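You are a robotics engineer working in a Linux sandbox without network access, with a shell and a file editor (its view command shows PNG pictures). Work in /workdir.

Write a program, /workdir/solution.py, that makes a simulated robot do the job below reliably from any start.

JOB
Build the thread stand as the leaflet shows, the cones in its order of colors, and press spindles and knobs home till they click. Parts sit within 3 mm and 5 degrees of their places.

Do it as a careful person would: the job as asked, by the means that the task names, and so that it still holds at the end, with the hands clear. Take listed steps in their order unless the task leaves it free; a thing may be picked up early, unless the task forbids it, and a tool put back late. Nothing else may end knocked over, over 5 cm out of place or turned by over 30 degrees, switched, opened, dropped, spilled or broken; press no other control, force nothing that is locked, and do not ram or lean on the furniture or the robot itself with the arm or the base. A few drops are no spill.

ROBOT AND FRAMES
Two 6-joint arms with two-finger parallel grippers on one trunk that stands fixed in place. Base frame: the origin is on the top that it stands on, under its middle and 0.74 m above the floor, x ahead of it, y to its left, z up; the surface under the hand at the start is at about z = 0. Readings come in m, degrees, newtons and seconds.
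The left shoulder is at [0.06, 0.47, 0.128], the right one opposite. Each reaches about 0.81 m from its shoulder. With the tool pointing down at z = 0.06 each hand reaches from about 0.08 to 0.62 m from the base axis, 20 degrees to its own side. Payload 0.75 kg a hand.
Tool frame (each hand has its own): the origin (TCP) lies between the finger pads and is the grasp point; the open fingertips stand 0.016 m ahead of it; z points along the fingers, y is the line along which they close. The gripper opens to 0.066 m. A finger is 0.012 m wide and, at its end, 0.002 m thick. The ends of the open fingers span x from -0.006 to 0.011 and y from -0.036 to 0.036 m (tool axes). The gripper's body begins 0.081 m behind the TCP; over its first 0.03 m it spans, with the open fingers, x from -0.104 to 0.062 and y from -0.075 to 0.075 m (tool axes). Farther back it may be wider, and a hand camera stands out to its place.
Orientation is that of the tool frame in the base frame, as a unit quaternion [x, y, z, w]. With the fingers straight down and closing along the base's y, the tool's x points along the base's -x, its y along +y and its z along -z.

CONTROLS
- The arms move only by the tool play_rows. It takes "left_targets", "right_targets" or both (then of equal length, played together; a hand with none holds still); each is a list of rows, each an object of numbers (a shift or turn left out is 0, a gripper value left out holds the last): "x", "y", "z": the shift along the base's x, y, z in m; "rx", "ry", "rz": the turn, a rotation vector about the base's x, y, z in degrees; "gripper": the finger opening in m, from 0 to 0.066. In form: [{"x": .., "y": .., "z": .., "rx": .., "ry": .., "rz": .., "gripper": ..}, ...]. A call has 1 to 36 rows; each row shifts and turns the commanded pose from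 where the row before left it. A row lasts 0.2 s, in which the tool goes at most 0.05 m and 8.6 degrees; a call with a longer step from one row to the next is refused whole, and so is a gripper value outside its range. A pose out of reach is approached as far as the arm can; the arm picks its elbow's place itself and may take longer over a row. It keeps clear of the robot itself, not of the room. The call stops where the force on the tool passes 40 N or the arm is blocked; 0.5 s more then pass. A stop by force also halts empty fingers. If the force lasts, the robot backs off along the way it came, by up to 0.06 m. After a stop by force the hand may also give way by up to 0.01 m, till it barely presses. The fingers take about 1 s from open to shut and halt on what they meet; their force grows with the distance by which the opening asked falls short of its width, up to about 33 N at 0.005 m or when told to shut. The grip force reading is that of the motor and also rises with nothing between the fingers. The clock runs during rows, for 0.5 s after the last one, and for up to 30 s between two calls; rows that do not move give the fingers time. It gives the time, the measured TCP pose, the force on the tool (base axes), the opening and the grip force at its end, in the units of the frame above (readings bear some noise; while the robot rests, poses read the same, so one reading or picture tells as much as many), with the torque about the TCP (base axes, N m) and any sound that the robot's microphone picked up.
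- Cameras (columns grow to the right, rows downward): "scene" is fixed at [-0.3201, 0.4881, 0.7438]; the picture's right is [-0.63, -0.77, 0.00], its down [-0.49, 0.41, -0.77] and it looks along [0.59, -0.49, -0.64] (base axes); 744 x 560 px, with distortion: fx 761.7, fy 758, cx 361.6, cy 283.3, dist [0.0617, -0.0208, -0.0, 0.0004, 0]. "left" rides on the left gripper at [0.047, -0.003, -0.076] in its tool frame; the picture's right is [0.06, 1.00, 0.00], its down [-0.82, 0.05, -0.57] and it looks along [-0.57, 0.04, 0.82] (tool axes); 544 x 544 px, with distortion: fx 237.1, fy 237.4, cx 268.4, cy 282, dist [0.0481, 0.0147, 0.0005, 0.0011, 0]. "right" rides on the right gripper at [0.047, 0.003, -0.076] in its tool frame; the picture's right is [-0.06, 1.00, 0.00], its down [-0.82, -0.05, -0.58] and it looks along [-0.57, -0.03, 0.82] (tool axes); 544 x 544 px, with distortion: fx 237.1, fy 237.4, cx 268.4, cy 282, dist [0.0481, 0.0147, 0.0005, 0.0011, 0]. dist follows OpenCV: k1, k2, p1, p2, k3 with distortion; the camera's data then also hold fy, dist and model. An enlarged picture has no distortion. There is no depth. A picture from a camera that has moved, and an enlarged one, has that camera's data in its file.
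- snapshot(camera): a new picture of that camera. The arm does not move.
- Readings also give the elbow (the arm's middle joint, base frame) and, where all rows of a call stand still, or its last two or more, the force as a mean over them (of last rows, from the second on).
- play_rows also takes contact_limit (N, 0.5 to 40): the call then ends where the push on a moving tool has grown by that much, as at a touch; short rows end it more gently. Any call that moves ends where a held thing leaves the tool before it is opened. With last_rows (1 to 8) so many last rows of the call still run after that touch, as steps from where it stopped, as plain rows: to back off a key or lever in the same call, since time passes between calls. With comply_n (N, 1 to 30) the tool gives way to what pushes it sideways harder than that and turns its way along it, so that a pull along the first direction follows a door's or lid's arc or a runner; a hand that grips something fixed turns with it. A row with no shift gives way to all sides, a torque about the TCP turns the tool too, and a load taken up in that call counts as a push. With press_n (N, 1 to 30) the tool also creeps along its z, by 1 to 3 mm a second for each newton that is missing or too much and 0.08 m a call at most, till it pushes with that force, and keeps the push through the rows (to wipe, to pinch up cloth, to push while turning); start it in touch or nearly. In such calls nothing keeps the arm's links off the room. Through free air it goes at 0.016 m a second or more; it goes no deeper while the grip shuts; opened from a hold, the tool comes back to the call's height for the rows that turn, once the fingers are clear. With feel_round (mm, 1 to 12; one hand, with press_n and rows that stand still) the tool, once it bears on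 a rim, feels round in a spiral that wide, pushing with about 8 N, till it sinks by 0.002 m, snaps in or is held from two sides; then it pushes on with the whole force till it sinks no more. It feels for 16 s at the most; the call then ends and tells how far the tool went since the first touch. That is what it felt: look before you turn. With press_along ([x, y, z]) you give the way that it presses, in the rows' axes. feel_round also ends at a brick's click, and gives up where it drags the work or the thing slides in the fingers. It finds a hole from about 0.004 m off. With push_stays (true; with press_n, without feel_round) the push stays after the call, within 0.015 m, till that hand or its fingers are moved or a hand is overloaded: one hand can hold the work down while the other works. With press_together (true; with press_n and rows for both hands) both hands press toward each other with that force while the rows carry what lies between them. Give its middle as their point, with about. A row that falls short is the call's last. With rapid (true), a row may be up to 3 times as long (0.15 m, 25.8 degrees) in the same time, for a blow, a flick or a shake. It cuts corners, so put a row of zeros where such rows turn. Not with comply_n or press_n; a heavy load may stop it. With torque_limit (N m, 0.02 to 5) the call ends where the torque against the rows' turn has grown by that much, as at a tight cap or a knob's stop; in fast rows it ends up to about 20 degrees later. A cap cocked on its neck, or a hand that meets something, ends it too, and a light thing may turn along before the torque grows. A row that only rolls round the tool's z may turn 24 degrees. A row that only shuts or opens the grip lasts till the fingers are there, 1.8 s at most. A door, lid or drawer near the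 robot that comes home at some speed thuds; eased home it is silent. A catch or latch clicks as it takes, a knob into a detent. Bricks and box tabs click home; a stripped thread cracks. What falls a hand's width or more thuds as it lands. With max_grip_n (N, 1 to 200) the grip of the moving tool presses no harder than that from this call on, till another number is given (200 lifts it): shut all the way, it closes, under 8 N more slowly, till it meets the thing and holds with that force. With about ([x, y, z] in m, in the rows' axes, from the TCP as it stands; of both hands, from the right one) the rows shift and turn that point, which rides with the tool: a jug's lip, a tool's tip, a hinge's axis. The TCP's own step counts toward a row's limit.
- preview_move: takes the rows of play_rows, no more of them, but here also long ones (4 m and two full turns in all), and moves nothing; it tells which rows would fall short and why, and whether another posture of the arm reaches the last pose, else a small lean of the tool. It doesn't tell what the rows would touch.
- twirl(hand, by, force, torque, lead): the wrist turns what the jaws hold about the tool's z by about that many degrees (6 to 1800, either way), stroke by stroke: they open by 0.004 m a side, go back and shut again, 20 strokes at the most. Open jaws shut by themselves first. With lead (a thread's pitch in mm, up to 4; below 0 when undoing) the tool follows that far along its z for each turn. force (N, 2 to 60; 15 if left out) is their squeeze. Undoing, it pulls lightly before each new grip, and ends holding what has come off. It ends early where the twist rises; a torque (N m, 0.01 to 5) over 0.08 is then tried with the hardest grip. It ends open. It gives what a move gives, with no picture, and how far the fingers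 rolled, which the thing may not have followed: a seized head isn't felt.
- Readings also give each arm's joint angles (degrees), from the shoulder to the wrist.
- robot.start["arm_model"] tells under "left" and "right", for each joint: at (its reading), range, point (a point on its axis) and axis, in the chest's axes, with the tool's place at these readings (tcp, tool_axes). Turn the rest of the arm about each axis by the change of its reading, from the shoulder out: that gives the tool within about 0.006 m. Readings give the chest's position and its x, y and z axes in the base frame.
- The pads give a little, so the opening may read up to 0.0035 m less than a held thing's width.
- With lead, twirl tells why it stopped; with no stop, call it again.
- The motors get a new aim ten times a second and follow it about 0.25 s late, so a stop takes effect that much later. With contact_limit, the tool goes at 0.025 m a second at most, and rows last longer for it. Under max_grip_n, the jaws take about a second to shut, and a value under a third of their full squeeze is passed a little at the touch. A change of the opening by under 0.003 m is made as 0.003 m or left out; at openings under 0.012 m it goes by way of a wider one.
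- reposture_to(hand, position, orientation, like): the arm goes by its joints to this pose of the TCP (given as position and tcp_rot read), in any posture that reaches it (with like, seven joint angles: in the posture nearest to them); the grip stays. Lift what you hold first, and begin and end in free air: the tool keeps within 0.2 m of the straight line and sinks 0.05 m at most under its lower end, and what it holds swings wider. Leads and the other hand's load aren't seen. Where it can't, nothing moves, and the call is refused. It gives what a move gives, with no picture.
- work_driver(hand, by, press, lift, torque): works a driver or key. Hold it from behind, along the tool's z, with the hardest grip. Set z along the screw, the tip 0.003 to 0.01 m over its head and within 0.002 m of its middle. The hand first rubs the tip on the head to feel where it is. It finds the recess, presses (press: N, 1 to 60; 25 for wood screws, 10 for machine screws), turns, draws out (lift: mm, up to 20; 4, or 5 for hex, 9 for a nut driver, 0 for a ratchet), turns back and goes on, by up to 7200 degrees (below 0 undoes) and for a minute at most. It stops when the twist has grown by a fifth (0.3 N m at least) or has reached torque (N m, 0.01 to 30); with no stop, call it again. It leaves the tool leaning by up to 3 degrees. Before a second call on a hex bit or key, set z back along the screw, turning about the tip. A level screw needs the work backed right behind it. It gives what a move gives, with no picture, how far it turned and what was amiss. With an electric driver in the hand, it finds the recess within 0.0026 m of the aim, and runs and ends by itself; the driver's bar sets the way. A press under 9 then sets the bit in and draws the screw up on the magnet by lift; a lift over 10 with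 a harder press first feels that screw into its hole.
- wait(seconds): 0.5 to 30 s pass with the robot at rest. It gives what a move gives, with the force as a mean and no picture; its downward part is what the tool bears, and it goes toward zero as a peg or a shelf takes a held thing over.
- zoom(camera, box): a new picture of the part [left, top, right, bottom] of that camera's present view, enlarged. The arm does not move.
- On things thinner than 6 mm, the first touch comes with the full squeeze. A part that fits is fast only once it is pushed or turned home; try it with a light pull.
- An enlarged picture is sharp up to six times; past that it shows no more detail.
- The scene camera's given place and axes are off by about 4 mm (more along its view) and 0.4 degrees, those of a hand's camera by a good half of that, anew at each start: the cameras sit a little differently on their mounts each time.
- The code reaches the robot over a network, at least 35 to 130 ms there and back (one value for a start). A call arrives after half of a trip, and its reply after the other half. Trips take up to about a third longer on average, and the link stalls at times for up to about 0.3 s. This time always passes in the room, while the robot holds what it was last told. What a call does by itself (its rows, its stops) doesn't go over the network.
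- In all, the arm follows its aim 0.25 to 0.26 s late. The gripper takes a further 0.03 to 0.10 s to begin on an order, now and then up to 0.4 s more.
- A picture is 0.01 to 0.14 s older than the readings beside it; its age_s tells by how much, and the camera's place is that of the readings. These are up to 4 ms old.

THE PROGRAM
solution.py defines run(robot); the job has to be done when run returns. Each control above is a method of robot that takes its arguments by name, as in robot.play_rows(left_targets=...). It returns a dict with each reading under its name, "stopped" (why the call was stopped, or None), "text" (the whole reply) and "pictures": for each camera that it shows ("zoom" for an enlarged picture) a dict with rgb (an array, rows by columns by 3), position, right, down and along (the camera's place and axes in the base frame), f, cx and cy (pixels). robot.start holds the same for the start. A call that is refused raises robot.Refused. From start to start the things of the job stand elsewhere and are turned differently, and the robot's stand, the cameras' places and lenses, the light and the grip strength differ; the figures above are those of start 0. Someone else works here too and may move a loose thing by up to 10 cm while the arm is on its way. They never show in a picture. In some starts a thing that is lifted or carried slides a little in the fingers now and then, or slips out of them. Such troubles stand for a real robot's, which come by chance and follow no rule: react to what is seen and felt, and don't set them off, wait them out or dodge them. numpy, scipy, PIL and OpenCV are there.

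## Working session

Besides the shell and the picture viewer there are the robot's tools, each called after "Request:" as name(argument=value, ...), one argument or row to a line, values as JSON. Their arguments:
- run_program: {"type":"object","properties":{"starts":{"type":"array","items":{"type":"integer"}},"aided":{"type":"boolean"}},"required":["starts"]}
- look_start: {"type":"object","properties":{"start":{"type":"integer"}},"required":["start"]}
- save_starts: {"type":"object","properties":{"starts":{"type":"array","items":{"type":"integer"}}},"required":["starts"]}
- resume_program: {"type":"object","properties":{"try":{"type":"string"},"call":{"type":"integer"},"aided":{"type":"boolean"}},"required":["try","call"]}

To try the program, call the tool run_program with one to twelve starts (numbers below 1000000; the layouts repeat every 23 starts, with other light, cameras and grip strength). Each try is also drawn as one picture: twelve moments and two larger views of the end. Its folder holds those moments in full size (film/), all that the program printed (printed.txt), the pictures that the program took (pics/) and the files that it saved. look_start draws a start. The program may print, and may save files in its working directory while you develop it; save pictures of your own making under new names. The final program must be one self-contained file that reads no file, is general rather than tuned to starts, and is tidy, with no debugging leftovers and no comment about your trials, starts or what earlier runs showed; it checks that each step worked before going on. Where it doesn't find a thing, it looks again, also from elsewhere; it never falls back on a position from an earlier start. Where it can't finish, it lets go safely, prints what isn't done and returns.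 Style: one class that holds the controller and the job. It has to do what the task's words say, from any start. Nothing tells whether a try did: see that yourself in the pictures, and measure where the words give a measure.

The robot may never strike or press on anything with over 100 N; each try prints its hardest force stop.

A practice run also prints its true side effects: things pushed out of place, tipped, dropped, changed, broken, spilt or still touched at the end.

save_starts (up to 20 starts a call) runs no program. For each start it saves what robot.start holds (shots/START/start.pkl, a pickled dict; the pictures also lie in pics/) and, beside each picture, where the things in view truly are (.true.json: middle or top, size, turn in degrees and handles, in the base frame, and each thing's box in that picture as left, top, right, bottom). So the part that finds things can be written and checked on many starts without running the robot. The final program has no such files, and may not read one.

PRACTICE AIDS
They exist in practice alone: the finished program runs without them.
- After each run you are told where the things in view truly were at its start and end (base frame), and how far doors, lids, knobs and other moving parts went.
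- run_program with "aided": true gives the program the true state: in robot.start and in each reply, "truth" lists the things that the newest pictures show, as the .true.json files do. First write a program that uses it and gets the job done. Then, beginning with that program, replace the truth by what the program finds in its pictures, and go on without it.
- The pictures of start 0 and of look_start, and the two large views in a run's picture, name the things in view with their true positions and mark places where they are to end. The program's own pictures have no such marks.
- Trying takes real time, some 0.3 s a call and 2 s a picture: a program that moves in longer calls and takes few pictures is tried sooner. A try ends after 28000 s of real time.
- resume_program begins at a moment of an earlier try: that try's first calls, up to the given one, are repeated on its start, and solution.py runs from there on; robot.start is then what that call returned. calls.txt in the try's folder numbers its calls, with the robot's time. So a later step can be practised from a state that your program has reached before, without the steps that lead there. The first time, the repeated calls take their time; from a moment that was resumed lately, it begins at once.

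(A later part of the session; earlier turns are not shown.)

```bash
cd /workdir && ls && ls src exp && cat build.sh && wc -l src/*
```

```text
__pycache__
build.sh
exp
pics
runs
shots
solution.py
src
start0
tmp
exp:
core.py
dev.py
drop.py
e1.py
e2.py
e3.py
e4.py
ent.py
fc.py
fi.py
full.py
inj.py
j1.py
j2.py
j3.py
kin.py
p.py
t1.py
t2.py
t3.py
t4.py
t5.py
t6.py
t7.py
t8.py

src:
00_head.py
10_math.py
20_shapes.py
30_vision.py
40_spot.py
45_stray.py
50_class.py
60_find.py
70_plan.py
75_handle.py
80_job.py
99_run.py
#!/bin/bash
cd /workdir
if [ -n "$1" ]; then cat $(ls src/*.py | grep -v 99_) exp/dev.py "$@" > solution.py; else cat src/*.py | grep -v '# dev$' > solution.py; fi
python3 -m py_compile solution.py && wc -l solution.py
    99 src/00_head.py
   124 src/10_math.py
   101 src/20_shapes.py
   184 src/30_vision.py
    84 src/40_spot.py
   130 src/45_stray.py
   395 src/50_class.py
   198 src/60_find.py
   191 src/70_plan.py
   362 src/75_handle.py
   127 src/80_job.py
     4 src/99_run.py
  1999 total
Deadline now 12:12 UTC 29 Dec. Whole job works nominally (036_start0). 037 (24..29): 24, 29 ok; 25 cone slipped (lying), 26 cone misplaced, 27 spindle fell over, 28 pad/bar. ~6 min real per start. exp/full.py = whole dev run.
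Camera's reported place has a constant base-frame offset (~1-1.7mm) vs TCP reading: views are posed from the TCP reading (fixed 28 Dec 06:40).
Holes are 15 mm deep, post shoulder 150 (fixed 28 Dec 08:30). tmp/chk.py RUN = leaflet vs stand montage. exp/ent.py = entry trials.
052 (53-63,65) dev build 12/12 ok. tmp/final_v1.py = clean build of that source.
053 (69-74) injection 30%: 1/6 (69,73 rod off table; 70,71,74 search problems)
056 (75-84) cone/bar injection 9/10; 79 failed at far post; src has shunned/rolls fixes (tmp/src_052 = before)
```

```bash
cd /workdir && cat src/00_head.py src/10_math.py src/20_shapes.py src/30_vision.py
```

```text
"""Builds the thread stand: spindles, felt pads, cones, guide posts, guide bar and knobs."""
from collections import Counter
from itertools import permutations, product
from types import SimpleNamespace as Record

import cv2
import numpy as np
from scipy.optimize import least_squares
from scipy.spatial import cKDTree
from scipy.spatial.transform import Rotation

HANDS = ("left", "right")
SIDE = {"left": 1.0, "right": -1.0}
RODS = ("spindle", "post")
UP = np.array([0.0, 0.0, 1.0])

# The arms: link lengths (m); each joint's limits, half friction band, jitter per move (rad), sag (rad/m) and stiffness (N m/rad).
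UPPER_ARM, UPPER_BEND, FOREARM, HAND = 0.30585, 0.19595, 0.3, 0.1997
JOINT_LOW = np.radians([-170, -98, 24, -170, 12, -170])
JOINT_HIGH = np.radians([170, 67, 168, 170, 121, 170])
FRICTION = np.radians([0.32, 0.54, 0.4, 0.17, 0.13, 0.32])
JITTER = np.radians([0.15, 0.15, 0.15, 0.11, 0.11, 0.13])
SAG = np.radians([0, 2.05, 1.63, 2.3, 0.8, 0])
STIFFNESS = np.array([43, 265, 227, 10.4, 37, 10.4])
OPEN = 0.066
TIP = np.array([0.002, 0.0, 0.016])
SIGHT = np.array([-0.6, 0.0, 0.8])
CRUISE, HOVER = 0.09, 0.02

# A finger's cross sections, as z, span in x and span in y outward from its pad (tool frame, m).
FINGER = ((0.018, (-0.006, 0.010), (-0.001, 0.004)), (-0.03, (-0.02, 0.0175), (0.002, 0.03)),
          (-0.05, (-0.03, 0.022), (0.004, 0.03)), (-0.072, (-0.022, 0.022), (0.004, 0.03)))

# The stand's base, in its own axes: x along the holes from "1" to "4", y away from the number strip.
BASE_TOP = 0.021
HOLE_X = np.array([-0.148, -0.093, -0.031, 0.031, 0.093, 0.148])
HOLE_RADIUS = 0.0062
EYELET_X = HOLE_X[1:5]

# The rack that the rods come in, the rest under the bar and the leaflet (m).
RACK_TOP, RACK_FLOOR, REST_TOP = 0.0245, 0.005, 0.012
RACK_HOLES = [(x, y) for y in (-0.0225, 0.0225) for x in (-0.045, 0.0, 0.045)]
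LEAFLET_SLOPE = np.radians(60)
DRAWN_CONES = np.array([(-0.025, 0.046, 0), (-0.0055, 0.043, 0), (0.0135, 0.040, 0), (0.033, 0.037, 0)])

# Colours, as spans of hue, saturation and brightness, with the table taken as white.
GAMMA = 2.1
CONE_COLOURS = ("red", "yellow", "green", "blue")
COLOURS = {
    "red": ((-18, 9), (0.5, 1), (0.15, 9)), "yellow": ((38, 62), (0.55, 1), (0.3, 9)),
    "green": ((100, 165), (0.4, 1), (0.12, 9)), "blue": ((205, 248), (0.45, 1), (0.15, 9)),
    "orange": ((10, 29), (0.6, 1), (0.4, 9)), "wood": ((22, 44), (0.22, 0.58), (0.7, 9)),
    "dark": ((-40, 320), (0, 0.3), (0, 0.66)), "pale": ((-40, 320), (0, 0.24), (1.2, 9)),
    "table": ((-40, 320), (0, 0.15), (0.72, 1.2)),
}

# The turned parts, in mm from the foot up: outline (z, r), bore radius and rims (z, r, 1 if brighter outside).
TURNED = {
    "spindle": Record(outline=((0, 4.5), (2.5, 6), (93.5, 6), (96, 4.5)), bore=-1,
                      rims=((2.5, 6, 0), (93.5, 6, 0), (96, 4.5, 0))),
    "post": Record(outline=((0, 4.5), (2.5, 6), (150, 6), (150.01, 4), (168, 4), (171, 2.4)), bore=-1,
                   rims=((2.5, 6, 0), (150, 6, -1), (171, 2.4, -1))),
    "pad": Record(outline=((0, 24), (9, 24), (10, 23)), bore=6.8,
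                  rims=((0, 24, 1), (9, 24, 0), (10, 7.8, 0), (9, 6.8, 0))),
    "cone": Record(outline=((0, 22), (4, 22), (8, 20.7), (58, 17), (63, 10), (70, 10)), bore=6.75,
                   rims=((0, 12.7, 0), (0, 22, -1), (8, 20.7, 1), (58, 17, 0), (63, 10, -1), (70, 10, 0), (70, 6.75, 1))),
    "knob": Record(outline=((0, 9), (16.8, 9), (20, 6)), bore=-1,
                   rims=((0, 4.3, 1), (0.3, 9, 0), (16.8, 9, 0), (20, 6, 0))),
}

# Each part taken roughly as a roller: the height of its middle, half its length and its radius (m).
ROLLER = {"spindle": (0.048, 0.048, 0.006), "post": (0.0855, 0.0855, 0.006), "pad": (0.005, 0.005, 0.024),
          "cone": (0.034, 0.026, 0.019), "knob": (0.01, 0.01, 0.009), "bar": (0.0045, 0.16, 0.011)}

# Everything on the table, as name, kind and colour.
THINGS = [("base", "base", "pale"), ("leaflet", "leaflet", None), ("rack", "rack", "wood"), ("bar", "bar", "dark"), ("rest", "rest", None),
          *((f"{colour} cone", "cone", colour) for colour in CONE_COLOURS),
          *((f"{kind} {k + 1}", kind, colour) for kind, colour, n in (("pad", "dark", 4), ("knob", "orange", 2), ("spindle", None, 4), ("post", None, 2))
            for k in range(n))]

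# How each kind is held: its width, the openings to come with and to close to, how deep in the fingers, at what heights and leans (degrees).
GRIP = {
    "spindle": Record(width=0.012, gape=0.024, pinch=0, depth=0.008, heights=(0.08, 0.092, 0.065, 0.05), leans=(0, -4, 10, -10, 20, 30, 40, 52, 90)),
    "post": Record(width=0.012, gape=0.024, pinch=0, depth=0.008, heights=(0.135, 0.12, 0.105, 0.09, 0.075, 0.06), leans=(0, 10, -10, 20, 30, 38, 46, 54, 90)),
    "pad": Record(width=0.048, gape=0.064, pinch=0.0445, depth=0.003, heights=(0.005,), leans=(0, 10, -10, 20, 40, 90)),
    "cone": Record(width=0.036, gape=0.056, pinch=0, depth=0.008, heights=(0.048, 0.034), leans=(0, 10, -10, 20, 30, 45, 55, 70, 95, 135)),
    "knob": Record(width=0.018, gape=0.034, pinch=0, depth=0.008, heights=(0.011,), leans=(0, 10, -10, 20, 30, 40, 48, 90, 135)),
    "bar": Record(width=0.022, gape=0.04, pinch=0, depth=0.006, heights=(0.0045,), leans=(0, 10, 20, 28, 35)),
}

# Where each kind goes: its foot's height over the base's top, how far it slides on or in, and how far short of home a catch stops it.
SEAT = {
    "spindle": Record(z=-0.015, slide=0.015, catch=0.0015), "post": Record(z=-0.015, slide=0.015, catch=0.0),
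    "pad": Record(z=0.0, slide=0.081, catch=0.0), "cone": Record(z=0.01, slide=0.071, catch=0.0),
    "bar": Record(z=0.135, slide=0.021, catch=0.0), "knob": Record(z=0.144, slide=0.012, catch=0.0013),
}

# Places (x, y, lean) from which the hands look over the table, each on its own side.
OUTLOOKS = ((0.08, 0.21, 0), (0.25, 0.08, 0), (0.28, 0.31, 0), (0.43, 0.31, 8), (0.39, 0.1, 12))

def unit(v):
    return v / np.maximum(np.linalg.norm(v, axis=-1, keepdims=True), 1e-12)


def turn_z(a):
    c, s = np.cos(a), np.sin(a)
    return np.array([[c, -s, 0], [s, c, 0], [0, 0, 1.0]])


def turn_y(a):
    c, s = np.cos(a), np.sin(a)
    return np.array([[c, 0, s], [0, 1.0, 0], [-s, 0, c]])


def turn_x(a):
    c, s = np.cos(a), np.sin(a)
    return np.array([[1.0, 0, 0], [0, c, -s], [0, s, c]])


def turn(vector):
    return cv2.Rodrigues(np.asarray(vector, float))[0]


def turn_vector(R):
    return Rotation.from_matrix(R).as_rotvec()


def frame(p=(0, 0, 0), R=np.eye(3)):
    T = np.eye(4)
    T[:3, :3], T[:3, 3] = R, p
    return T


def inverse(T):
    return frame(-T[:3, :3].T @ T[:3, 3], T[:3, :3].T)


def carry(T, points):
    return np.asarray(points) @ T[:3, :3].T + T[:3, 3]


def shifted(T, by):
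    return frame(T[:3, 3] + by, T[:3, :3])


def level_pose(x, z):
    return frame((x[0], x[1], z), turn_z(x[2]))


def yaw_of(T):
    return np.arctan2(T[1, 0], T[0, 0])


def tool_axes(heading, lean=0.0):
    """Fingers down, leaning toward the heading; they close across it, the camera is behind."""
    return turn_z(heading) @ turn_y(np.pi - lean)


def arm_points(shoulder, q):
    """Elbow, wrist and tool frame of an arm with joint angles q."""
    waist = turn_z(q[0])
    elbow = shoulder + UPPER_ARM * (waist @ turn_y(q[1] + UPPER_BEND))[:, 2]
    fore = waist @ turn_y(q[1] + q[2])
    wrist = elbow + FOREARM * fore[:, 2]
    R = fore @ turn_z(q[3]) @ turn_y(q[4]) @ turn_z(q[5])
    return elbow, wrist, frame(wrist + HAND * R[:, 2], R)


def arm_angles(shoulder, T):
    """Joint angles for a tool frame, elbow up; the arm is stretched toward what is out of reach."""
    w = T[:3, 3] - HAND * T[:3, 2] - shoulder
    bend = np.arccos(np.clip((w @ w - UPPER_ARM ** 2 - FOREARM ** 2) / (2 * UPPER_ARM * FOREARM), -1, 1))
    lift = np.arctan2(np.hypot(w[0], w[1]), w[2]) - np.arctan2(FOREARM * np.sin(bend), UPPER_ARM + FOREARM * np.cos(bend))
    waist = np.arctan2(w[1], w[0])
    M = (turn_z(waist) @ turn_y(lift + bend)).T @ T[:3, :3]
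    return np.array([waist, lift - UPPER_BEND, bend + UPPER_BEND, np.arctan2(M[1, 2], M[0, 2]),
                     np.arccos(np.clip(M[2, 2], -1, 1)), np.arctan2(M[2, 1], -M[2, 0])])


def new_view(rgb):
    colours = np.ascontiguousarray(rgb, np.float32)
    grey = colours.mean(2)
    grain = float(np.abs(np.diff(cv2.blur(grey, (1, 3)), axis=1)).clip(0, 4).mean())
    return Record(colours=colours, grey=grey, grain=grain, free=np.pad(np.ones_like(grey[3:-3, 3:-3], np.uint8), 3), hsv=None)


def project(view, points, pose=None):
    """Pixels of points in a view; pose replaces the camera's own."""
    pose = view.pose if pose is None else pose
    c = (np.asarray(points) - pose[:3, 3]) @ pose[:3, :3]
    return view.f * c[..., :2] / np.maximum(c[..., 2:], 1e-3) + view.centre


def rays(view, pixels):
    n = (np.asarray(pixels, float) - view.centre) / view.f
    return unit(np.concatenate([n, np.ones(n.shape[:-1] + (1,))], -1) @ view.pose[:3, :3].T)


def on_level(view, pixels, z):
    """Where the lines of sight through the pixels meet the level z."""
    d, eye = rays(view, pixels), view.pose[:3, 3]
    return eye + d * (z - eye[2]) / np.minimum(d[..., 2:], -1e-3)


def pixel_area(view, pixels, z):
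    """How much of the level z one pixel covers."""
    d = rays(view, pixels)
    return (z - view.pose[2, 3]) ** 2 * (d @ view.pose[:3, 2] / np.maximum(-d[..., 2], 1e-3)) ** 3 / view.f ** 2


def sample(image, pixels, how=cv2.INTER_LINEAR):
    pixels = np.asarray(pixels, np.float32)
    flat = pixels if pixels.ndim == 3 else pixels.reshape(1, -1, 2)
    out = cv2.remap(image, np.clip(flat, -9, 9999), None, how, borderMode=cv2.BORDER_CONSTANT)
    return out.reshape(pixels.shape[:-1] + image.shape[2:])


def joint_torques(shoulder, q, point, force, moment=(0, 0, 0)):
    """What each joint has to give for the hand to push with a force at a point."""
    elbow, wrist, T = arm_points(shoulder, q)
    across, fore = turn_z(q[0])[:, 1], unit(wrist - elbow)
    axes = np.array([UP, across, across, fore, turn(q[3] * fore) @ across, T[:3, 2]])
    return (axes * (np.cross(point - np.array([shoulder, shoulder, elbow, elbow, wrist, wrist]), force) + moment)).sum(1)

def balls_between(a, b, r_a, r_b=None):
    """A row of balls (x, y, z, radius) that fills a rod or a cone."""
    a, b, r_b = np.asarray(a, float), np.asarray(b, float), r_a if r_b is None else r_b
    n = int(np.ceil(np.linalg.norm(b - a) / (0.9 * min(r_a, r_b)))) + 1
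    return np.linspace(np.r_[a, r_a], np.r_[b, r_b], n)


def balls_in_slab(x, y, z, r):
    xs, ys = (np.linspace(lo + r, hi - r, int(np.ceil((hi - lo) / (1.3 * r)))) for lo, hi in (x, y))
    return np.array([[a, b, z, r] for a in xs for b in ys])


def balls_in_ring(radius, z, r, n):
    a = np.arange(n) * 2 * np.pi / n
    return np.c_[radius * np.cos(a), radius * np.sin(a), np.full(n, z), np.full(n, r)]


def carry_balls(T, balls):
    return np.c_[carry(T, balls[:, :3]), balls[:, 3]]


def bottom(balls):
    return (balls[:, 2] - balls[:, 3]).min()


BALLS = {
    "spindle": balls_between((0, 0, 0.005), (0, 0, 0.091), 0.0063),
    "post": np.r_[balls_between((0, 0, 0.005), (0, 0, 0.146), 0.0063), balls_between((0, 0, 0.154), (0, 0, 0.167), 0.0043)],
    "pad": np.r_[balls_in_ring(0.019, 0.005, 0.0055, 20), balls_in_ring(0.012, 0.005, 0.005, 8)],
    "cone": np.r_[balls_between((0, 0, 0.019), (0, 0, 0.050), 0.020, 0.016), [[0, 0, 0.061, 0.0105]],
                  balls_in_ring(0.017, 0.005, 0.005, 14)],
    "knob": np.array([[0, 0, 0.009, 0.0095], [0, 0, 0.012, 0.0095]]),
    "bar": balls_in_slab((-0.16, 0.16), (-0.011, 0.011), 0.0045, 0.0055),
    "base": balls_in_slab((-0.168, 0.168), (-0.048, 0.036), -0.010, 0.0105),
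    "rack": balls_in_slab((-0.067, 0.067), (-0.045, 0.045), 0.0125, 0.0125),
    "rest": np.concatenate([balls_between((x, -0.017, 0.006), (x, 0.017, 0.006), 0.007) for x in (-0.062, 0.062)]
                           + [balls_between((-0.055, 0, 0.002), (0.055, 0, 0.002), 0.005)]),
    "leaflet": np.r_[balls_in_slab((-0.215, 0.215), (0, 0.06), -0.008, 0.009), balls_in_slab((-0.22, 0.22), (0.04, 0.31), -0.018, 0.02),
                     [(x, y, -1.7 * (0.29 - y), 0.025) for x in (-0.19, 0.19) for y in np.arange(0.16, 0.28, 0.012)]],
}

# The number strip, and the light brim in front of it, which look like a dark part and like a rod.
STRIP, BRIM = (balls_between((-half, y, 0), (half, y, 0), r) for half, y, r in ((0.115, -0.0375, 0.005), (0.125, -0.047, 0.002)))


def hand_boxes(opening):
    """The gripper as boxes (middle, half size) in the tool frame; the last four are its body."""
    w = 500 * opening
    finger = np.array([[-5, 9, w, w + 4, 11, 16], [-7, 10, w, w + 7, 5, 11], [-9, 12, w, w + 11, -1, 5],
                       [-13, 15, w + 1, w + 16, -10, -1], [-19, 20, w + 2, w + 23, -22, -10],
                       [-28, 28, w + 3, w + 29, -50, -22], [-21, 21, w + 5, w + 29, -78, -50]], float)
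    body = np.array([[-28, 28, -77, 77, -102, -78], [20, 63, -12, 12, -90, -70],
                     [-113, -28, -26, 26, -138, -96], [-36, 36, -36, 36, -225, -100]], float)
    spans = np.r_[finger, finger[:, [0, 1, 3, 2, 4, 5]] * [1, 1, -1, -1, 1, 1], body].reshape(-1, 3, 2) / 1000
    return spans.mean(2), (spans[:, :, 1] - spans[:, :, 0]) / 2


def undersides(boxes, T):
    """The height of each box's lowest corner."""
    middle, half = boxes
    return carry(T, middle)[:, 2] - half @ np.abs(T[2, :3])


def gap_to_boxes(boxes, T, balls):
    middle, half = boxes
    local = (balls[:, :3] - T[:3, 3]) @ T[:3, :3]
    near = np.linalg.norm(local - (-0.01, 0, -0.09), axis=1) - balls[:, 3] < 0.19
    if not near.any():
        return 0.05
    out = np.abs(local[near, None] - middle) - half
    gaps = np.linalg.norm(np.maximum(out, 0), axis=2) + np.minimum(out.max(2), 0)
    return float((gaps.min(1) - balls[near, 3]).min())


def gap_to_link(a, b, radius, balls):
    s = np.clip((balls[:, :3] - a) @ (b - a) / ((b - a) @ (b - a)), 0, 1)
    return float((np.linalg.norm(balls[:, :3] - a - s[:, None] * (b - a), axis=1) - balls[:, 3]).min() - radius)


def gap_to_balls(these, balls):
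    middle = these[:, :3].mean(0)
    span = (np.linalg.norm(these[:, :3] - middle, axis=1) + these[:, 3]).max()
    near = balls[np.linalg.norm(balls[:, :3] - middle, axis=1) - balls[:, 3] < span + 0.05]
    if not len(near):
        return 0.05
    return float((np.linalg.norm(these[:, None, :3] - near[:, :3], axis=2) - near[:, 3] - these[:, 3:]).min())


def fronts(eye, balls):
    """The point of each ball that is nearest to the eye."""
    return balls[:, :3] + balls[:, 3:] * unit(eye - balls[:, :3])


def blocked(eye, points, balls):
    """Which points the balls hide from the eye."""
    sight, to_ball, radius = points - eye, balls[:, :3] - eye, balls[:, 3] - 0.0015
    far = np.linalg.norm(sight, axis=1, keepdims=True)
    along = (sight / far) @ to_ball.T
    inside = radius ** 2 - (to_ball ** 2).sum(1) + along ** 2
    return ((inside > 0) & (along > 0) & (along - np.sqrt(np.abs(inside)) < far)).any(1)


def edge(points, across, along, sign):
    """Rows of an edge model. sign: 1 if brighter toward across, -1 if darker, 0 if not known."""
    points = np.asarray(points, float)
    return np.c_[points, np.broadcast_to(across, points.shape), np.broadcast_to(along, points.shape), np.full(len(points), sign)]


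def line_edge(a, b, n, across, sign=1):
    return edge(np.linspace(a, b, n), across, unit(np.subtract(b, a)), sign)


def ring_edge(middle, radius, n, sign=1):
    a = np.arange(n) * 2 * np.pi / n
    out = np.c_[np.cos(a), np.sin(a), np.zeros(n)]
    return edge(middle + radius * out, out, np.cross(UP, out), sign)


def slab_edge(x, y, z, corner, spacing, sign):
    """The outline of a level rectangle, without its corners; across points outward."""
    nx, ny = (int((hi - lo - 2 * corner) / spacing) + 2 for lo, hi in (x, y))
    return np.concatenate([line_edge((x[0] + corner, y[k], z), (x[1] - corner, y[k], z), nx, (0, 2 * k - 1, 0), sign) for k in (0, 1)]
                          + [line_edge((x[k], y[0] + corner, z), (x[k], y[1] - corner, z), ny, (2 * k - 1, 0, 0), sign) for k in (0, 1)])


FLAT_EDGES = {
    "base": np.concatenate([slab_edge((-0.168, 0.168), (-0.048, 0.036), 0, 0.01, 0.005, -1),
                            slab_edge((-0.12, 0.12), (-0.045, -0.03), 0.0003, 0.002, 0.005, 1)]
                           + [ring_edge((x, 0, 0), HOLE_RADIUS, 24) for x in HOLE_X]),
    "bar": np.concatenate([slab_edge((-0.16, 0.16), (-0.011, 0.011), 0.009, 0.005, 0.005, 0)]
                          + [ring_edge((x, 0, 0.009), 0.0045, 16, 0) for x in HOLE_X[::5]]
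                          + [ring_edge((x, 0, 0.0091), r, 14, sign) for x in EYELET_X for r, sign in ((0.0055, -1), (0.0029, 1))]),
    "rack": slab_edge((-0.067, 0.067), (-0.0443, 0.0443), RACK_TOP, 0.006, 0.004, 0),
    "leaflet": slab_edge((-0.21, 0.21), (0, 0.3), 0, 0.005, 0.008, -1),
}


def model_edges(kind, eye):
    """The edges of a thing that show from the eye, all in the thing's own frame."""
    if kind in FLAT_EDGES:
        return FLAT_EDGES[kind]
    shape = TURNED[kind]
    outline = np.array(shape.outline) / 1000
    edges = [ring_edge((0, 0, z / 1000), r / 1000, 36, sign) for z, r, sign in shape.rims]
    for (z0, r0), (z1, r1) in zip(outline, outline[1:]):
        if z1 - z0 > 0.007:
            cosine = (r0 + (r1 - r0) * (eye[2] - z0) / (z1 - z0)) / max(np.hypot(eye[0], eye[1]), 1e-6)
            for side in (-1, 1) if abs(cosine) < 0.97 else ():
                out = turn_z(np.arctan2(eye[1], eye[0]) + side * np.arccos(cosine))[:, 0]
                edges.append(line_edge(r0 * out + z0 * UP, r1 * out + z1 * UP, int(np.sqrt(z1 - z0) * 100), out, 0))
    edges = np.concatenate(edges)
    ahead = edges[:, None, :3] + unit(eye - edges[:, :3])[:, None] * np.geomspace(0.001, 0.18, 30)[:, None]
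    radius = np.hypot(ahead[..., 0], ahead[..., 1])
    inside = (radius < np.interp(ahead[..., 2], *outline.T, left=0, right=0) - 1e-4) & (radius > shape.bore / 1000 + 1e-4)
    return edges[~inside.any(1)]


def in_sight(view, points, screen=np.zeros((0, 4))):
    """Which points lie in the picture, not hidden by the fingers or by the balls of the screen."""
    eye = view.pose[:3, 3]
    shown = (sample(view.free, project(view, points), cv2.INTER_NEAREST) > 0) & (unit(points - eye) @ view.pose[:3, 2] > 0.2)
    if shown.any():
        shown[shown] = ~blocked(eye, points[shown], screen)
    return shown


def trace_edges(view, T, edges, reach):
    """Seeks each edge of a model placed at T across its projection, up to reach pixels away."""
    points = carry(T, edges[:, :3])
    at = project(view, points)
    across, along = (project(view, points + 1e-4 * edges[:, k:k + 3] @ T[:3, :3].T) - at for k in (3, 6))
    along = unit(along)
    normal = np.c_[-along[:, 1], along[:, 0]]
    normal *= np.sign((across * normal).sum(1) + 1e-12)[:, None]
    steps = np.arange(-reach - 1.0, reach + 1.01, 0.5)
    spots = at[:, None] + normal[:, None] * steps[:, None]
    colours = np.maximum(sum(sample(view.colours, spots + k * along[:, None], cv2.INTER_CUBIC) for k in (-1, 0, 1)) / 3, 0)

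    def slopes(profile):
        rise, sign = profile[:, 2:] - profile[:, :-2], edges[:, 9:]
        return np.where(sign == 0, np.sqrt((rise ** 2).mean(2)), sign * rise.mean(2))

    slope = slopes(colours ** GAMMA)
    row, k = np.arange(len(at)), np.clip(slope.argmax(1), 1, slope.shape[1] - 2)
    a, b, c = slope[row, k - 1], slope[row, k], slope[row, k + 1]
    found = at + normal * (steps[k + 1] + 0.5 * np.clip(0.5 * (a - c) / np.minimum(a - 2 * b + c, -1e-9), -1, 1))[:, None]
    good = (slopes(colours)[row, k] > 3 + 2.5 * view.grain) & (b >= a) & (b >= c) & (sample(view.free, found, cv2.INTER_NEAREST) > 0)
    return Record(view=view, points=edges[good, :3], pixels=found[good], normal=normal[good], shown=len(edges))


def fit_pose(views, kind, T, spread, reaches, pivot=(0, 0, 0), screen=np.zeros((0, 4)), squash=1.0):
    """Fits a thing's pose to the edges in the views, starting from T.

    spread tells how far it may be off: along and about its own axes, turning about the pivot.
    reaches are the search widths (m), screen holds the balls of other things that may hide it,
    and squash is the share of its width along y that is left in a grip."""
    spread, x = np.asarray(spread, float), np.zeros(6)
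    free = np.diag(spread)[spread > 0]

    def pose(x):
        return T @ frame(x[:3] + pivot, turn(x[3:])) @ frame(np.negative(pivot))

    def misses(x):
        P = pose(x)
        return np.concatenate([((project(e.view, carry(P, e.points)) - e.pixels) * e.normal).sum(1) for e in seen])

    for reach in reaches:
        seen, noise, P = [], [], pose(x)
        for view in views:
            eye = view.pose[:3, 3]
            edges = model_edges(kind, carry(inverse(P), eye)) * np.r_[np.tile((1, squash, 1), 3), 1]
            edges = edges[in_sight(view, carry(P, edges[:, :3]), screen)]
            if len(edges):
                scale = view.f / np.median((carry(P, edges[:, :3]) - eye) @ view.pose[:3, 2])
                seen.append(trace_edges(view, P, edges, np.clip(reach * scale, 1.5, 60)))
                noise += [max(0.3, reach * scale / 6)] * len(seen[-1].points)
        if len(noise) < 10:
            return Record(pose=T, share=0.0, count=0, shown=sum(e.shown for e in seen), cover=np.diag(spread ** 2))
        noise = np.array(noise)
        for _ in range(3):
            miss = misses(x)
            J = np.stack([(misses(x + 1e-3 * d) - miss) / 1e-3 for d in free], 1)
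            step = np.zeros(len(free))
            for _ in range(6):
                weight = 0.25 / (noise ** 2 + (miss + J @ step) ** 2)
                H = J.T @ (J * weight[:, None]) + np.eye(len(free))
                step = -np.linalg.solve(H, J.T @ (weight * miss) + x[spread > 0] / spread[spread > 0])
            x = x + step @ free
            if np.abs(J @ step).max() < 0.5:
                break
    count, shown = int((np.abs(misses(x)) < np.maximum(0.7, 2 * noise)).sum()), sum(e.shown for e in seen)
    return Record(pose=pose(x), share=count / shown, count=count, shown=shown, cover=free.T @ np.linalg.inv(H) @ free)


def dark_spots(view):
    """Pixels of small round dark spots on a light ground."""
    size = int(0.03 * view.f / max(view.pose[2, 3], 0.1)) | 1
    ground = cv2.morphologyEx(view.grey, cv2.MORPH_CLOSE, cv2.getStructuringElement(cv2.MORPH_RECT, (size, size)))
    mask = (view.grey < 0.68 * ground) & (ground > 0.65 * np.percentile(view.grey, 97)) & (view.free > 0)
    _, _, stats, middles = cv2.connectedComponentsWithStats(mask.astype(np.uint8))
    area = stats[:, 4] * pixel_area(view, middles, BASE_TOP)
    near = np.linalg.norm(on_level(view, middles, BASE_TOP)[:, :2] - (0.2, 0), axis=1) < 0.36
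    return middles[(stats[:, 4] > 8) & (stats[:, 4] > 0.5 * stats[:, 2] * stats[:, 3]) & (area > 3e-5) & (area < 3.5e-4) & near]


def spot_base(view, near=None):
    """Finds the empty base by its row of holes, in a view whose pose may be some degrees off."""
    pixels = dark_spots(view)
    spots = on_level(view, pixels, BASE_TOP)
    guesses = []
    for i, j in zip(*np.nonzero(np.abs(np.linalg.norm(spots[:, None] - spots, axis=2) / 0.121 - 1) < 0.25)):
        for k in range(4):
            step = (spots[j] - spots[i]) / (HOLE_X[k + 2] - HOLE_X[k])
            holes = spots[i] + (HOLE_X - HOLE_X[k])[:, None] * step
            T = frame(holes.mean(0), turn_z(np.arctan2(step[1], step[0])))
            if near is not None and (T[:3, 0] @ near[:3, 0] < 0.95 or np.linalg.norm(T[:3, 3] - near[:3, 3]) > 0.06):
                continue
            gaps = np.linalg.norm(holes[:, None] - spots, axis=2)
            hit = gaps.min(1) < 0.016
            strip, beside = (sample(view.grey, project(view, carry(T, [(x, y, 0) for x in np.linspace(-0.1, 0.1, 15)]))) for y in (-0.0375, 0.018))
            dark = ((strip < 0.6 * beside) & (strip > 0)).mean()
            if hit.sum() >= 4 and dark > 0.3:
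                guesses.append((hit.sum() + 2 * dark, T, hit, pixels[gaps.argmin(1)[hit]]))
    best, tried = None, set()
    for _, T, hit, matched in sorted(guesses, key=lambda g: -g[0]):
        key = hit.tobytes() + matched.tobytes()
        if key in tried or len(tried) == 5:
            continue
        tried.add(key)
        holes, eye = np.c_[HOLE_X, np.zeros((6, 2))][hit], view.pose[:3, 3]

        def moved(x):
            swing = frame(eye, turn(x[:3])) @ frame(-eye)
            return swing @ shifted(T, x[3:6]) @ frame(R=turn_z(x[6]))

        x = least_squares(lambda x: np.r_[(project(view, carry(moved(x), holes)) - matched).ravel() / 0.5,
                                         x / (0.04, 0.04, 0.04, 0.1, 0.1, 0.004, 0.1)], np.zeros(7), x_scale=0.01).x
        fit = fit_pose([view], "base", moved(x), (0.02, 0.02, 0.02, 0.1, 0.1, 0.1), (0.006, 0.004, 0.002, 0.001, 0.0005, 0.0005))
        if fit.share > 0.65 and fit.count > 130 and (best is None or fit.count > best.count):
            best = fit
            if fit.share > 0.8:
                break
    return best
```

```bash
cd /workdir && cat src/40_spot.py src/45_stray.py
```

```text
def coloured(view, colour):
    """The mask of a colour in a wide view, with the table taken as white."""
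    if view.hsv is None:
        table = np.array([(x, y, 0) for x in np.arange(0.03, 0.48, 0.01) for y in np.arange(-0.42, 0.42, 0.01)])
        table = table[in_sight(view, table)]
        white = np.median(sample(view.colours, project(view, table)) if len(table) > 50 else view.colours[view.free > 0], 0)
        view.hsv = cv2.cvtColor(view.colours / np.maximum(white, 1), cv2.COLOR_RGB2HSV)
        view.hsv[..., 0] = (view.hsv[..., 0] + 40) % 360 - 40
    return cv2.inRange(view.hsv, *np.transpose(COLOURS[colour]).astype(float)) & view.free


def masked(view, balls):
    """The view without the parts of it that the balls cover."""
    free, c = view.free.copy(), carry(inverse(view.pose), balls[:, :3])
    ahead = unit(c)[:, 2] > 0.4
    radii = view.f * (balls[:, 3] + 0.003) * np.linalg.norm(c, axis=1) / np.maximum(c[:, 2], 1e-3) ** 2
    for pixel, radius in zip(project(view, balls[ahead, :3]), radii[ahead]):
        cv2.circle(free, pixel.astype(int), int(min(radius, 999)) + 1, 0, -1)
    return Record(**{**vars(view), "free": free})


def in_workspace(points):
    return (np.abs(np.asarray(points)[..., :2] - (0.3, 0)) < (0.37, 0.56)).all(-1)


def blobs(view, colour, z, least, most):
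    """The middle pixels of the patches of a colour whose area, if they lie at the level z, is within bounds."""
    mask = cv2.morphologyEx(coloured(view, colour), cv2.MORPH_OPEN, np.ones((2, 2)))
    _, _, stats, middles = cv2.connectedComponentsWithStats(mask)
    points, area = on_level(view, middles, z), stats[:, 4] * pixel_area(view, middles, z)
    return middles[1:][((area > least) & (area < most) & (stats[:, 4] > 12) & in_workspace(points))[1:]]


def flat_shapes(views, colour, z, half, angles, least, step=0.003):
    """Level poses at which a rectangle of that half size (a disc, for a single number) has the colour and its surround has not."""
    grid = np.stack(np.broadcast_arrays(np.arange(-0.1, 0.7, step)[:, None], np.arange(-0.6, 0.6, step), z), -1)
    hits, looks = np.zeros((2, *grid.shape[:2]), np.float32)
    for view in views:
        pixels, sight = project(view, grid), unit(grid - view.pose[:3, 3])
        weight = (sample(view.free, pixels, cv2.INTER_NEAREST) > 0) * (sight @ view.pose[:3, 2] > 0.3) * np.maximum(-sight[..., 2] - 0.4, 0) ** 2
        hits, looks = hits + weight * sample(coloured(view, colour), pixels, cv2.INTER_NEAREST), looks + weight
    seen, hits = np.float32(looks > 0), np.float32(hits / np.maximum(looks, 1e-9))
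    reach = int(np.linalg.norm(half) / step) + 6
    x, y = np.mgrid[-reach:reach + 1, -reach:reach + 1] * step
    best, best_angle = np.zeros((2, *seen.shape))
    for a in angles:
        if np.isscalar(half):
            out = np.hypot(x, y) - half
        else:
            out = np.maximum(np.abs(x * np.cos(a) + y * np.sin(a)) - half[0], np.abs(y * np.cos(a) - x * np.sin(a)) - half[1])
        shares = []
        for zone in (out < -0.002, (out > 0.005) & (out < 0.014)):
            hit, looked = (cv2.filter2D(image, -1, np.float32(zone / zone.sum()), borderType=cv2.BORDER_CONSTANT) for image in (hits, seen))
            shares.append(hit / np.maximum(looked, 0.8 if not shares else 0.3))
        score = shares[0] - shares[1]
        best_angle, best = np.where(score > best, a, best_angle), np.maximum(best, score)
    peaks = np.argwhere((best > least) & (best == cv2.dilate(best, np.ones((15, 15)))))
    return [level_pose((*grid[i, j, :2], best_angle[i, j]), z) for i, j in sorted(peaks, key=lambda p: -best[tuple(p)])[:8]]


def spot_leaflet(view):
    """Finds the leaflet by the row of four cones in its picture of the finished stand."""
    drawn = DRAWN_CONES @ turn_x(LEAFLET_SLOPE).T
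    z = drawn[:, 2].mean() + 0.005
    spots = [(colour, on_level(view, pixel, z)) for colour in CONE_COLOURS for pixel in blobs(view, colour, z, 6e-5, 8e-4)]
    rows = []
    for (first, a), (last, b) in permutations(spots, 2):
        if first != last and b[1] < a[1] - 0.04 and np.linalg.norm(b - a) < 0.07:
            row = [min(spots, key=lambda s: np.linalg.norm(s[1] - p)) for p in np.linspace(a, b, 4)]
            if {colour for colour, _ in row} == set(CONE_COLOURS):
                rows.append(row)
    for row in rows:
        points = np.array([on_level(view, project(view, p), height + 0.005) for (_, p), height in zip(row, drawn[:, 2])])
        along, drawn_along = points[3] - points[0], drawn[3] - drawn[0]
        yaw = np.arctan2(along[1], along[0]) - np.arctan2(drawn_along[1], drawn_along[0])
        foot = points.mean(0) - turn_z(yaw) @ drawn.mean(0)
        T = frame(foot, turn_z(yaw) @ turn_x(LEAFLET_SLOPE))
        fit = fit_pose([view], "leaflet", T, (0.01, 0.005, 0.01, 0.02, 0.08, 0.05), (0.02, 0.012, 0.006, 0.003, 0.002))
        level = abs(fit.pose[2, 3]) < 0.012 and abs(fit.pose[2, 0]) < 0.03
        if level and fit.share > 0.45 and fit.count > 30 and np.linalg.norm(carry(fit.pose, DRAWN_CONES) - points, axis=1).max() < 0.012:
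            return Record(pose=fit.pose, order=[colour for colour, _ in row], share=fit.share)
    return None


def evidence(view, colour, screen):
    """The view, with pictures that are high on a thing of that colour; a rod is known as a light streak."""
    light = np.float32(coloured(view, colour)) if colour else np.log(view.colours[..., 2] + 20) / 0.15
    view, mm = masked(view, screen), 0.001 * view.f / view.pose[2, 3]
    light, kernel = cv2.GaussianBlur(light, (0, 0), 0.8 * mm), np.ones((int(3 * mm) | 1,) * 2)
    view.inner, view.outer = cv2.dilate(light, kernel), cv2.erode(light, kernel)
    view.seeds = np.argwhere((light - cv2.blur(light, (int((120 if colour else 30) * mm),) * 2) > 0.4) & (view.free > 0))[:, ::-1]
    view.seeds = view.seeds[in_workspace(on_level(view, view.seeds, 0.03)) & (rays(view, view.seeds)[:, 2] < -0.55)]
    return view


def likeness(views, kind, middles, axes):
    """How well rollers with those middles and axes stand out in the views, judged on lines across them."""
    _, half, radius = ROLLER[kind]
    along, weights = np.r_[np.linspace(-0.88, 0.88, 9), -1, 1], np.r_[np.ones(9), -2, -2]
    hits, looks, shadow = 0, 4, 0.005 if kind in ("pad", "bar") else 0.0015
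    for view in views:
        sight = unit(middles - view.pose[:3, 3])
        across, facing = unit(np.cross(axes, sight)), np.abs((axes * sight).sum(1, keepdims=True))
        straight, cap = half * np.sqrt(1.0001 - facing ** 2), radius * facing + 1e-4
        width = radius * np.sqrt(1 - np.clip((np.abs(along) * (straight + cap) - straight) / cap, 0, 0.88) ** 2)
        lines = (middles[:, None] + (along * half)[:, None] * axes[:, None]
                 + (along * cap + (0.0035 + shadow) * np.trunc(along))[..., None] * np.cross(sight, across)[:, None])
        rises, shown = [], sight @ view.pose[:3, 2:3] > 0.4
        for side in (-across[:, None], across[:, None]):
            inner, outer = (project(view, lines + (width + extra)[..., None] * side) for extra in (-0.004, shadow))
            rises.append(sample(view.inner, inner) - sample(view.outer, outer))
            shown = shown & (sample(view.free, inner, cv2.INTER_NEAREST) > 0) & (sample(view.free, outer, cv2.INTER_NEAREST) > 0)
        hits, looks = hits + (np.clip(np.minimum(*rises), 0, 1) * shown) @ weights, looks + shown[:, :9].sum(1)
    return hits / looks


def roller_poses(views, kind, balls, around, within, luck):
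    """Groups of poses of a part that may lie any way up, the likeliest first, found by drawing many and bettering the best.

    The part is expected to lie about that near to a point, outside the balls, and to rest on them or on the table."""
    middle, half, radius = ROLLER[kind]
    points = np.concatenate([np.zeros((0, 3))] + [
        on_level(view, view.seeds[luck.integers(len(view.seeds), size=n)], 0.004 + luck.exponential(0.02, (n, 1)).clip(0, 0.15))
        for view in views for n in [30000 // len(views)] if len(view.seeds)])
    points = points[np.linalg.norm(points[:, :2] - around[:2], axis=1) < 2 * within + half]
    if len(points) < 20:
        return []
    axes = unit(luck.normal(size=points.shape) * np.array([(1, 1, 0), (1, 1, 0), (1, 1, 0.3), (1, 1, 1), (0.01, 0.01, 1)])[luck.integers(5, size=len(points))])
    middles, size, tree = points + luck.uniform(-0.5, 0.5, (len(points), 1)) * half * axes, max(half, radius), cKDTree(balls[:, :3])
    for step in (0.01, 0.008, 0.006, 0.004, 0.003, 0.002, 0.001, 0):
        lowest = half * np.abs(axes[:, 2]) + (0.005 if kind == "bar" else radius * np.hypot(*axes.T[:2])) - 0.001
        middles[:, 2] = np.maximum(middles[:, 2], lowest)
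        distance, nearest = tree.query(middles[:, None] + half * np.linspace(-0.9, 0.9, 7)[:, None] * axes[:, None], distance_upper_bound=0.06)
        gaps = distance - np.r_[balls[:, 3], 0][nearest]
        afloat = np.clip(np.minimum(middles[:, 2] - lowest, gaps.min(1) - radius - 0.002), 0, 0.01)
        far = np.linalg.norm(middles[:, :2] - around[:2], axis=1) / within
        scores = likeness(views, kind, middles, axes) - (gaps < 0).mean(1) - 20 * afloat - 0.15 * np.minimum(far, 1.4) ** 2
        if step == 0.01:
            order = np.argsort(-scores)[:4000]
            cells = (middles[order, :2] // 0.04) @ (1, 100)
            best = order[np.sort(np.concatenate([np.flatnonzero(cells == cell)[:15] for cell in set(cells)]))][:200]
        else:
            best = scores.reshape(-1, 20).argmax(1) + 20 * np.arange(len(scores) // 20)
        middles, axes, scores = (np.repeat(values[best], 20, 0) for values in (middles, axes, scores))
        shakes = step * luck.random((len(axes), 1)) * (np.arange(len(axes)) % 20 > 0)[:, None]
        middles = middles + shakes * (0.6 * luck.normal(size=axes.shape) + half / 0.03 * axes * luck.normal(size=shakes.shape))
        axes = unit(axes + 0.6 * shakes / size * luck.normal(size=axes.shape))
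    groups = []
    for k in 20 * np.argsort(-scores[::20])[:(scores[::20] > 0.2).sum()]:
        group = next((group for group in groups if np.linalg.norm(middles[k] - middles[group[0]]) < 0.025 + half / 2), None)
        if group is None:
            groups.append([k])
            if len(groups) < 5: LOG("  likely", kind, round(scores[k], 2), middles[k] * 1e3, axes[k])  # dev
        elif all(np.linalg.norm(middles[k] - middles[j]) + size * np.linalg.norm(np.cross(axes[k], axes[j])) > min(0.006, size / 2) for j in group):
            group.append(k)
    return [[frame(middles[k], axis_frame(kind, way * axes[k])) @ frame(-middle * UP) for k in group[:8] for way in (1, -1)] for group in groups]


def best_roller(views, kind, poses, screen, solid):
    """The best fit of a part to the views from any of the poses; it is judged view by view, as they differ a little."""
    middle, half, radius = ROLLER[kind]
    swing, pivot = 0.005 / max(half, radius), middle * UP
    spread = np.array([0.005, 0.005, 0.005, 0.1 if kind == "bar" else swing, swing, swing * (kind == "bar")])

    def possible(pose):
        own = carry_balls(pose, BALLS[kind])
        return bottom(own) > -0.008 and (gap_to_balls(own, solid) > -0.008 or (kind in RODS and abs(pose[2, 2]) > 0.99))

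    def fitted(poses):
        fits = [fit_pose(views, kind, T, spread, (0.008, 0.004, 0.002), pivot, screen) for T in poses]
        return sorted((fit for fit in fits if possible(fit.pose)), key=lambda fit: -fit.count)[:4]

    fits = fitted(poses)
    if fits and half > 0.04:
        along, ways = (np.eye(3)[0], [fits[0].pose]) if kind == "bar" else (UP, [fits[0].pose, reverse(kind, fits[0].pose)])
        fits = fits[:2] + fitted([T @ frame(d * along) for T in ways for d in np.arange(-0.5 * half, 0.5 * half, 0.008)])
    for fit in fits:
        singles = [fit_pose([view], kind, fit.pose, spread * (0.3, 0.3, 0.3, 0.1, 0.1, 0.1), (0.003, 0.0015, 0.0007, 0.0005), pivot, screen) for view in views]
        due = [max(single.shown, 0.7 * len(model_edges(kind, carry(inverse(fit.pose), view.pose[:3, 3])))) for single, view in zip(singles, views)]
        fit.share = sum(single.count for single in singles) / sum(due)
        LOG("    fit", kind, round(fit.share, 2), [(round(s.share, 2), s.count) for s in singles], carry(fit.pose, pivot) * 1e3, fit.pose[:3, 2]) if VERBOSE else 0  # dev
    return max(fits, key=lambda fit: fit.share, default=Record(pose=poses[0], share=0.0))


def hold_changes(kind, pose, pivot):
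    """Poses to which a held part may have slid, or swung about the pivot, each with a doubt, the likeliest first; it hardly swings uphill."""
    middle, length = ROLLER[kind][0] * UP, 2 * ROLLER[kind][0]
    sinks = np.arange(-3, (length - pivot[2]) / 0.005 + 1) * 0.005 if kind in RODS else (-0.004, 0, 0.005, 0.01, 0.015)
    changes = []
    for swing in np.arange(-14, 15) * 0.07:
        swung = pose @ frame(pivot, turn_y(swing)) @ frame(-pivot)
        doubt = min(0.6 * abs(swing), 0.25) + 40 * max((carry(swung, middle) - carry(pose, middle))[2], 0)
        changes += [(doubt + min(8 * abs(sink), 0.12), swung @ frame(-sink * UP)) for sink in sinks]
    return sorted(changes, key=lambda change: change[0])


def reverse(kind, pose):
    return pose @ frame(2 * ROLLER[kind][0] * UP, turn_y(np.pi))


def axis_frame(kind, axis):
    """The axes of a part with that long or turning axis, its y level."""
    R = turn_z(np.arctan2(axis[1], axis[0])) @ turn_y(np.arccos(np.clip(axis[2], -1, 1)))
    return R @ turn_y(-np.pi / 2) if kind == "bar" else R


def resting_pose(kind, spot, R):
    """The pose of a part that is turned so and touches the table, its middle over the spot."""
    T = frame(spot, R) @ frame(-ROLLER[kind][0] * UP)
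    if kind not in TURNED:
        return shifted(T, -bottom(carry_balls(T, BALLS[kind])) * UP)
    return shifted(T, (max(r * np.hypot(*R[:2, 2]) - z * R[2, 2] for z, r in TURNED[kind].outline) / 1000 - T[2, 3]) * UP)
```

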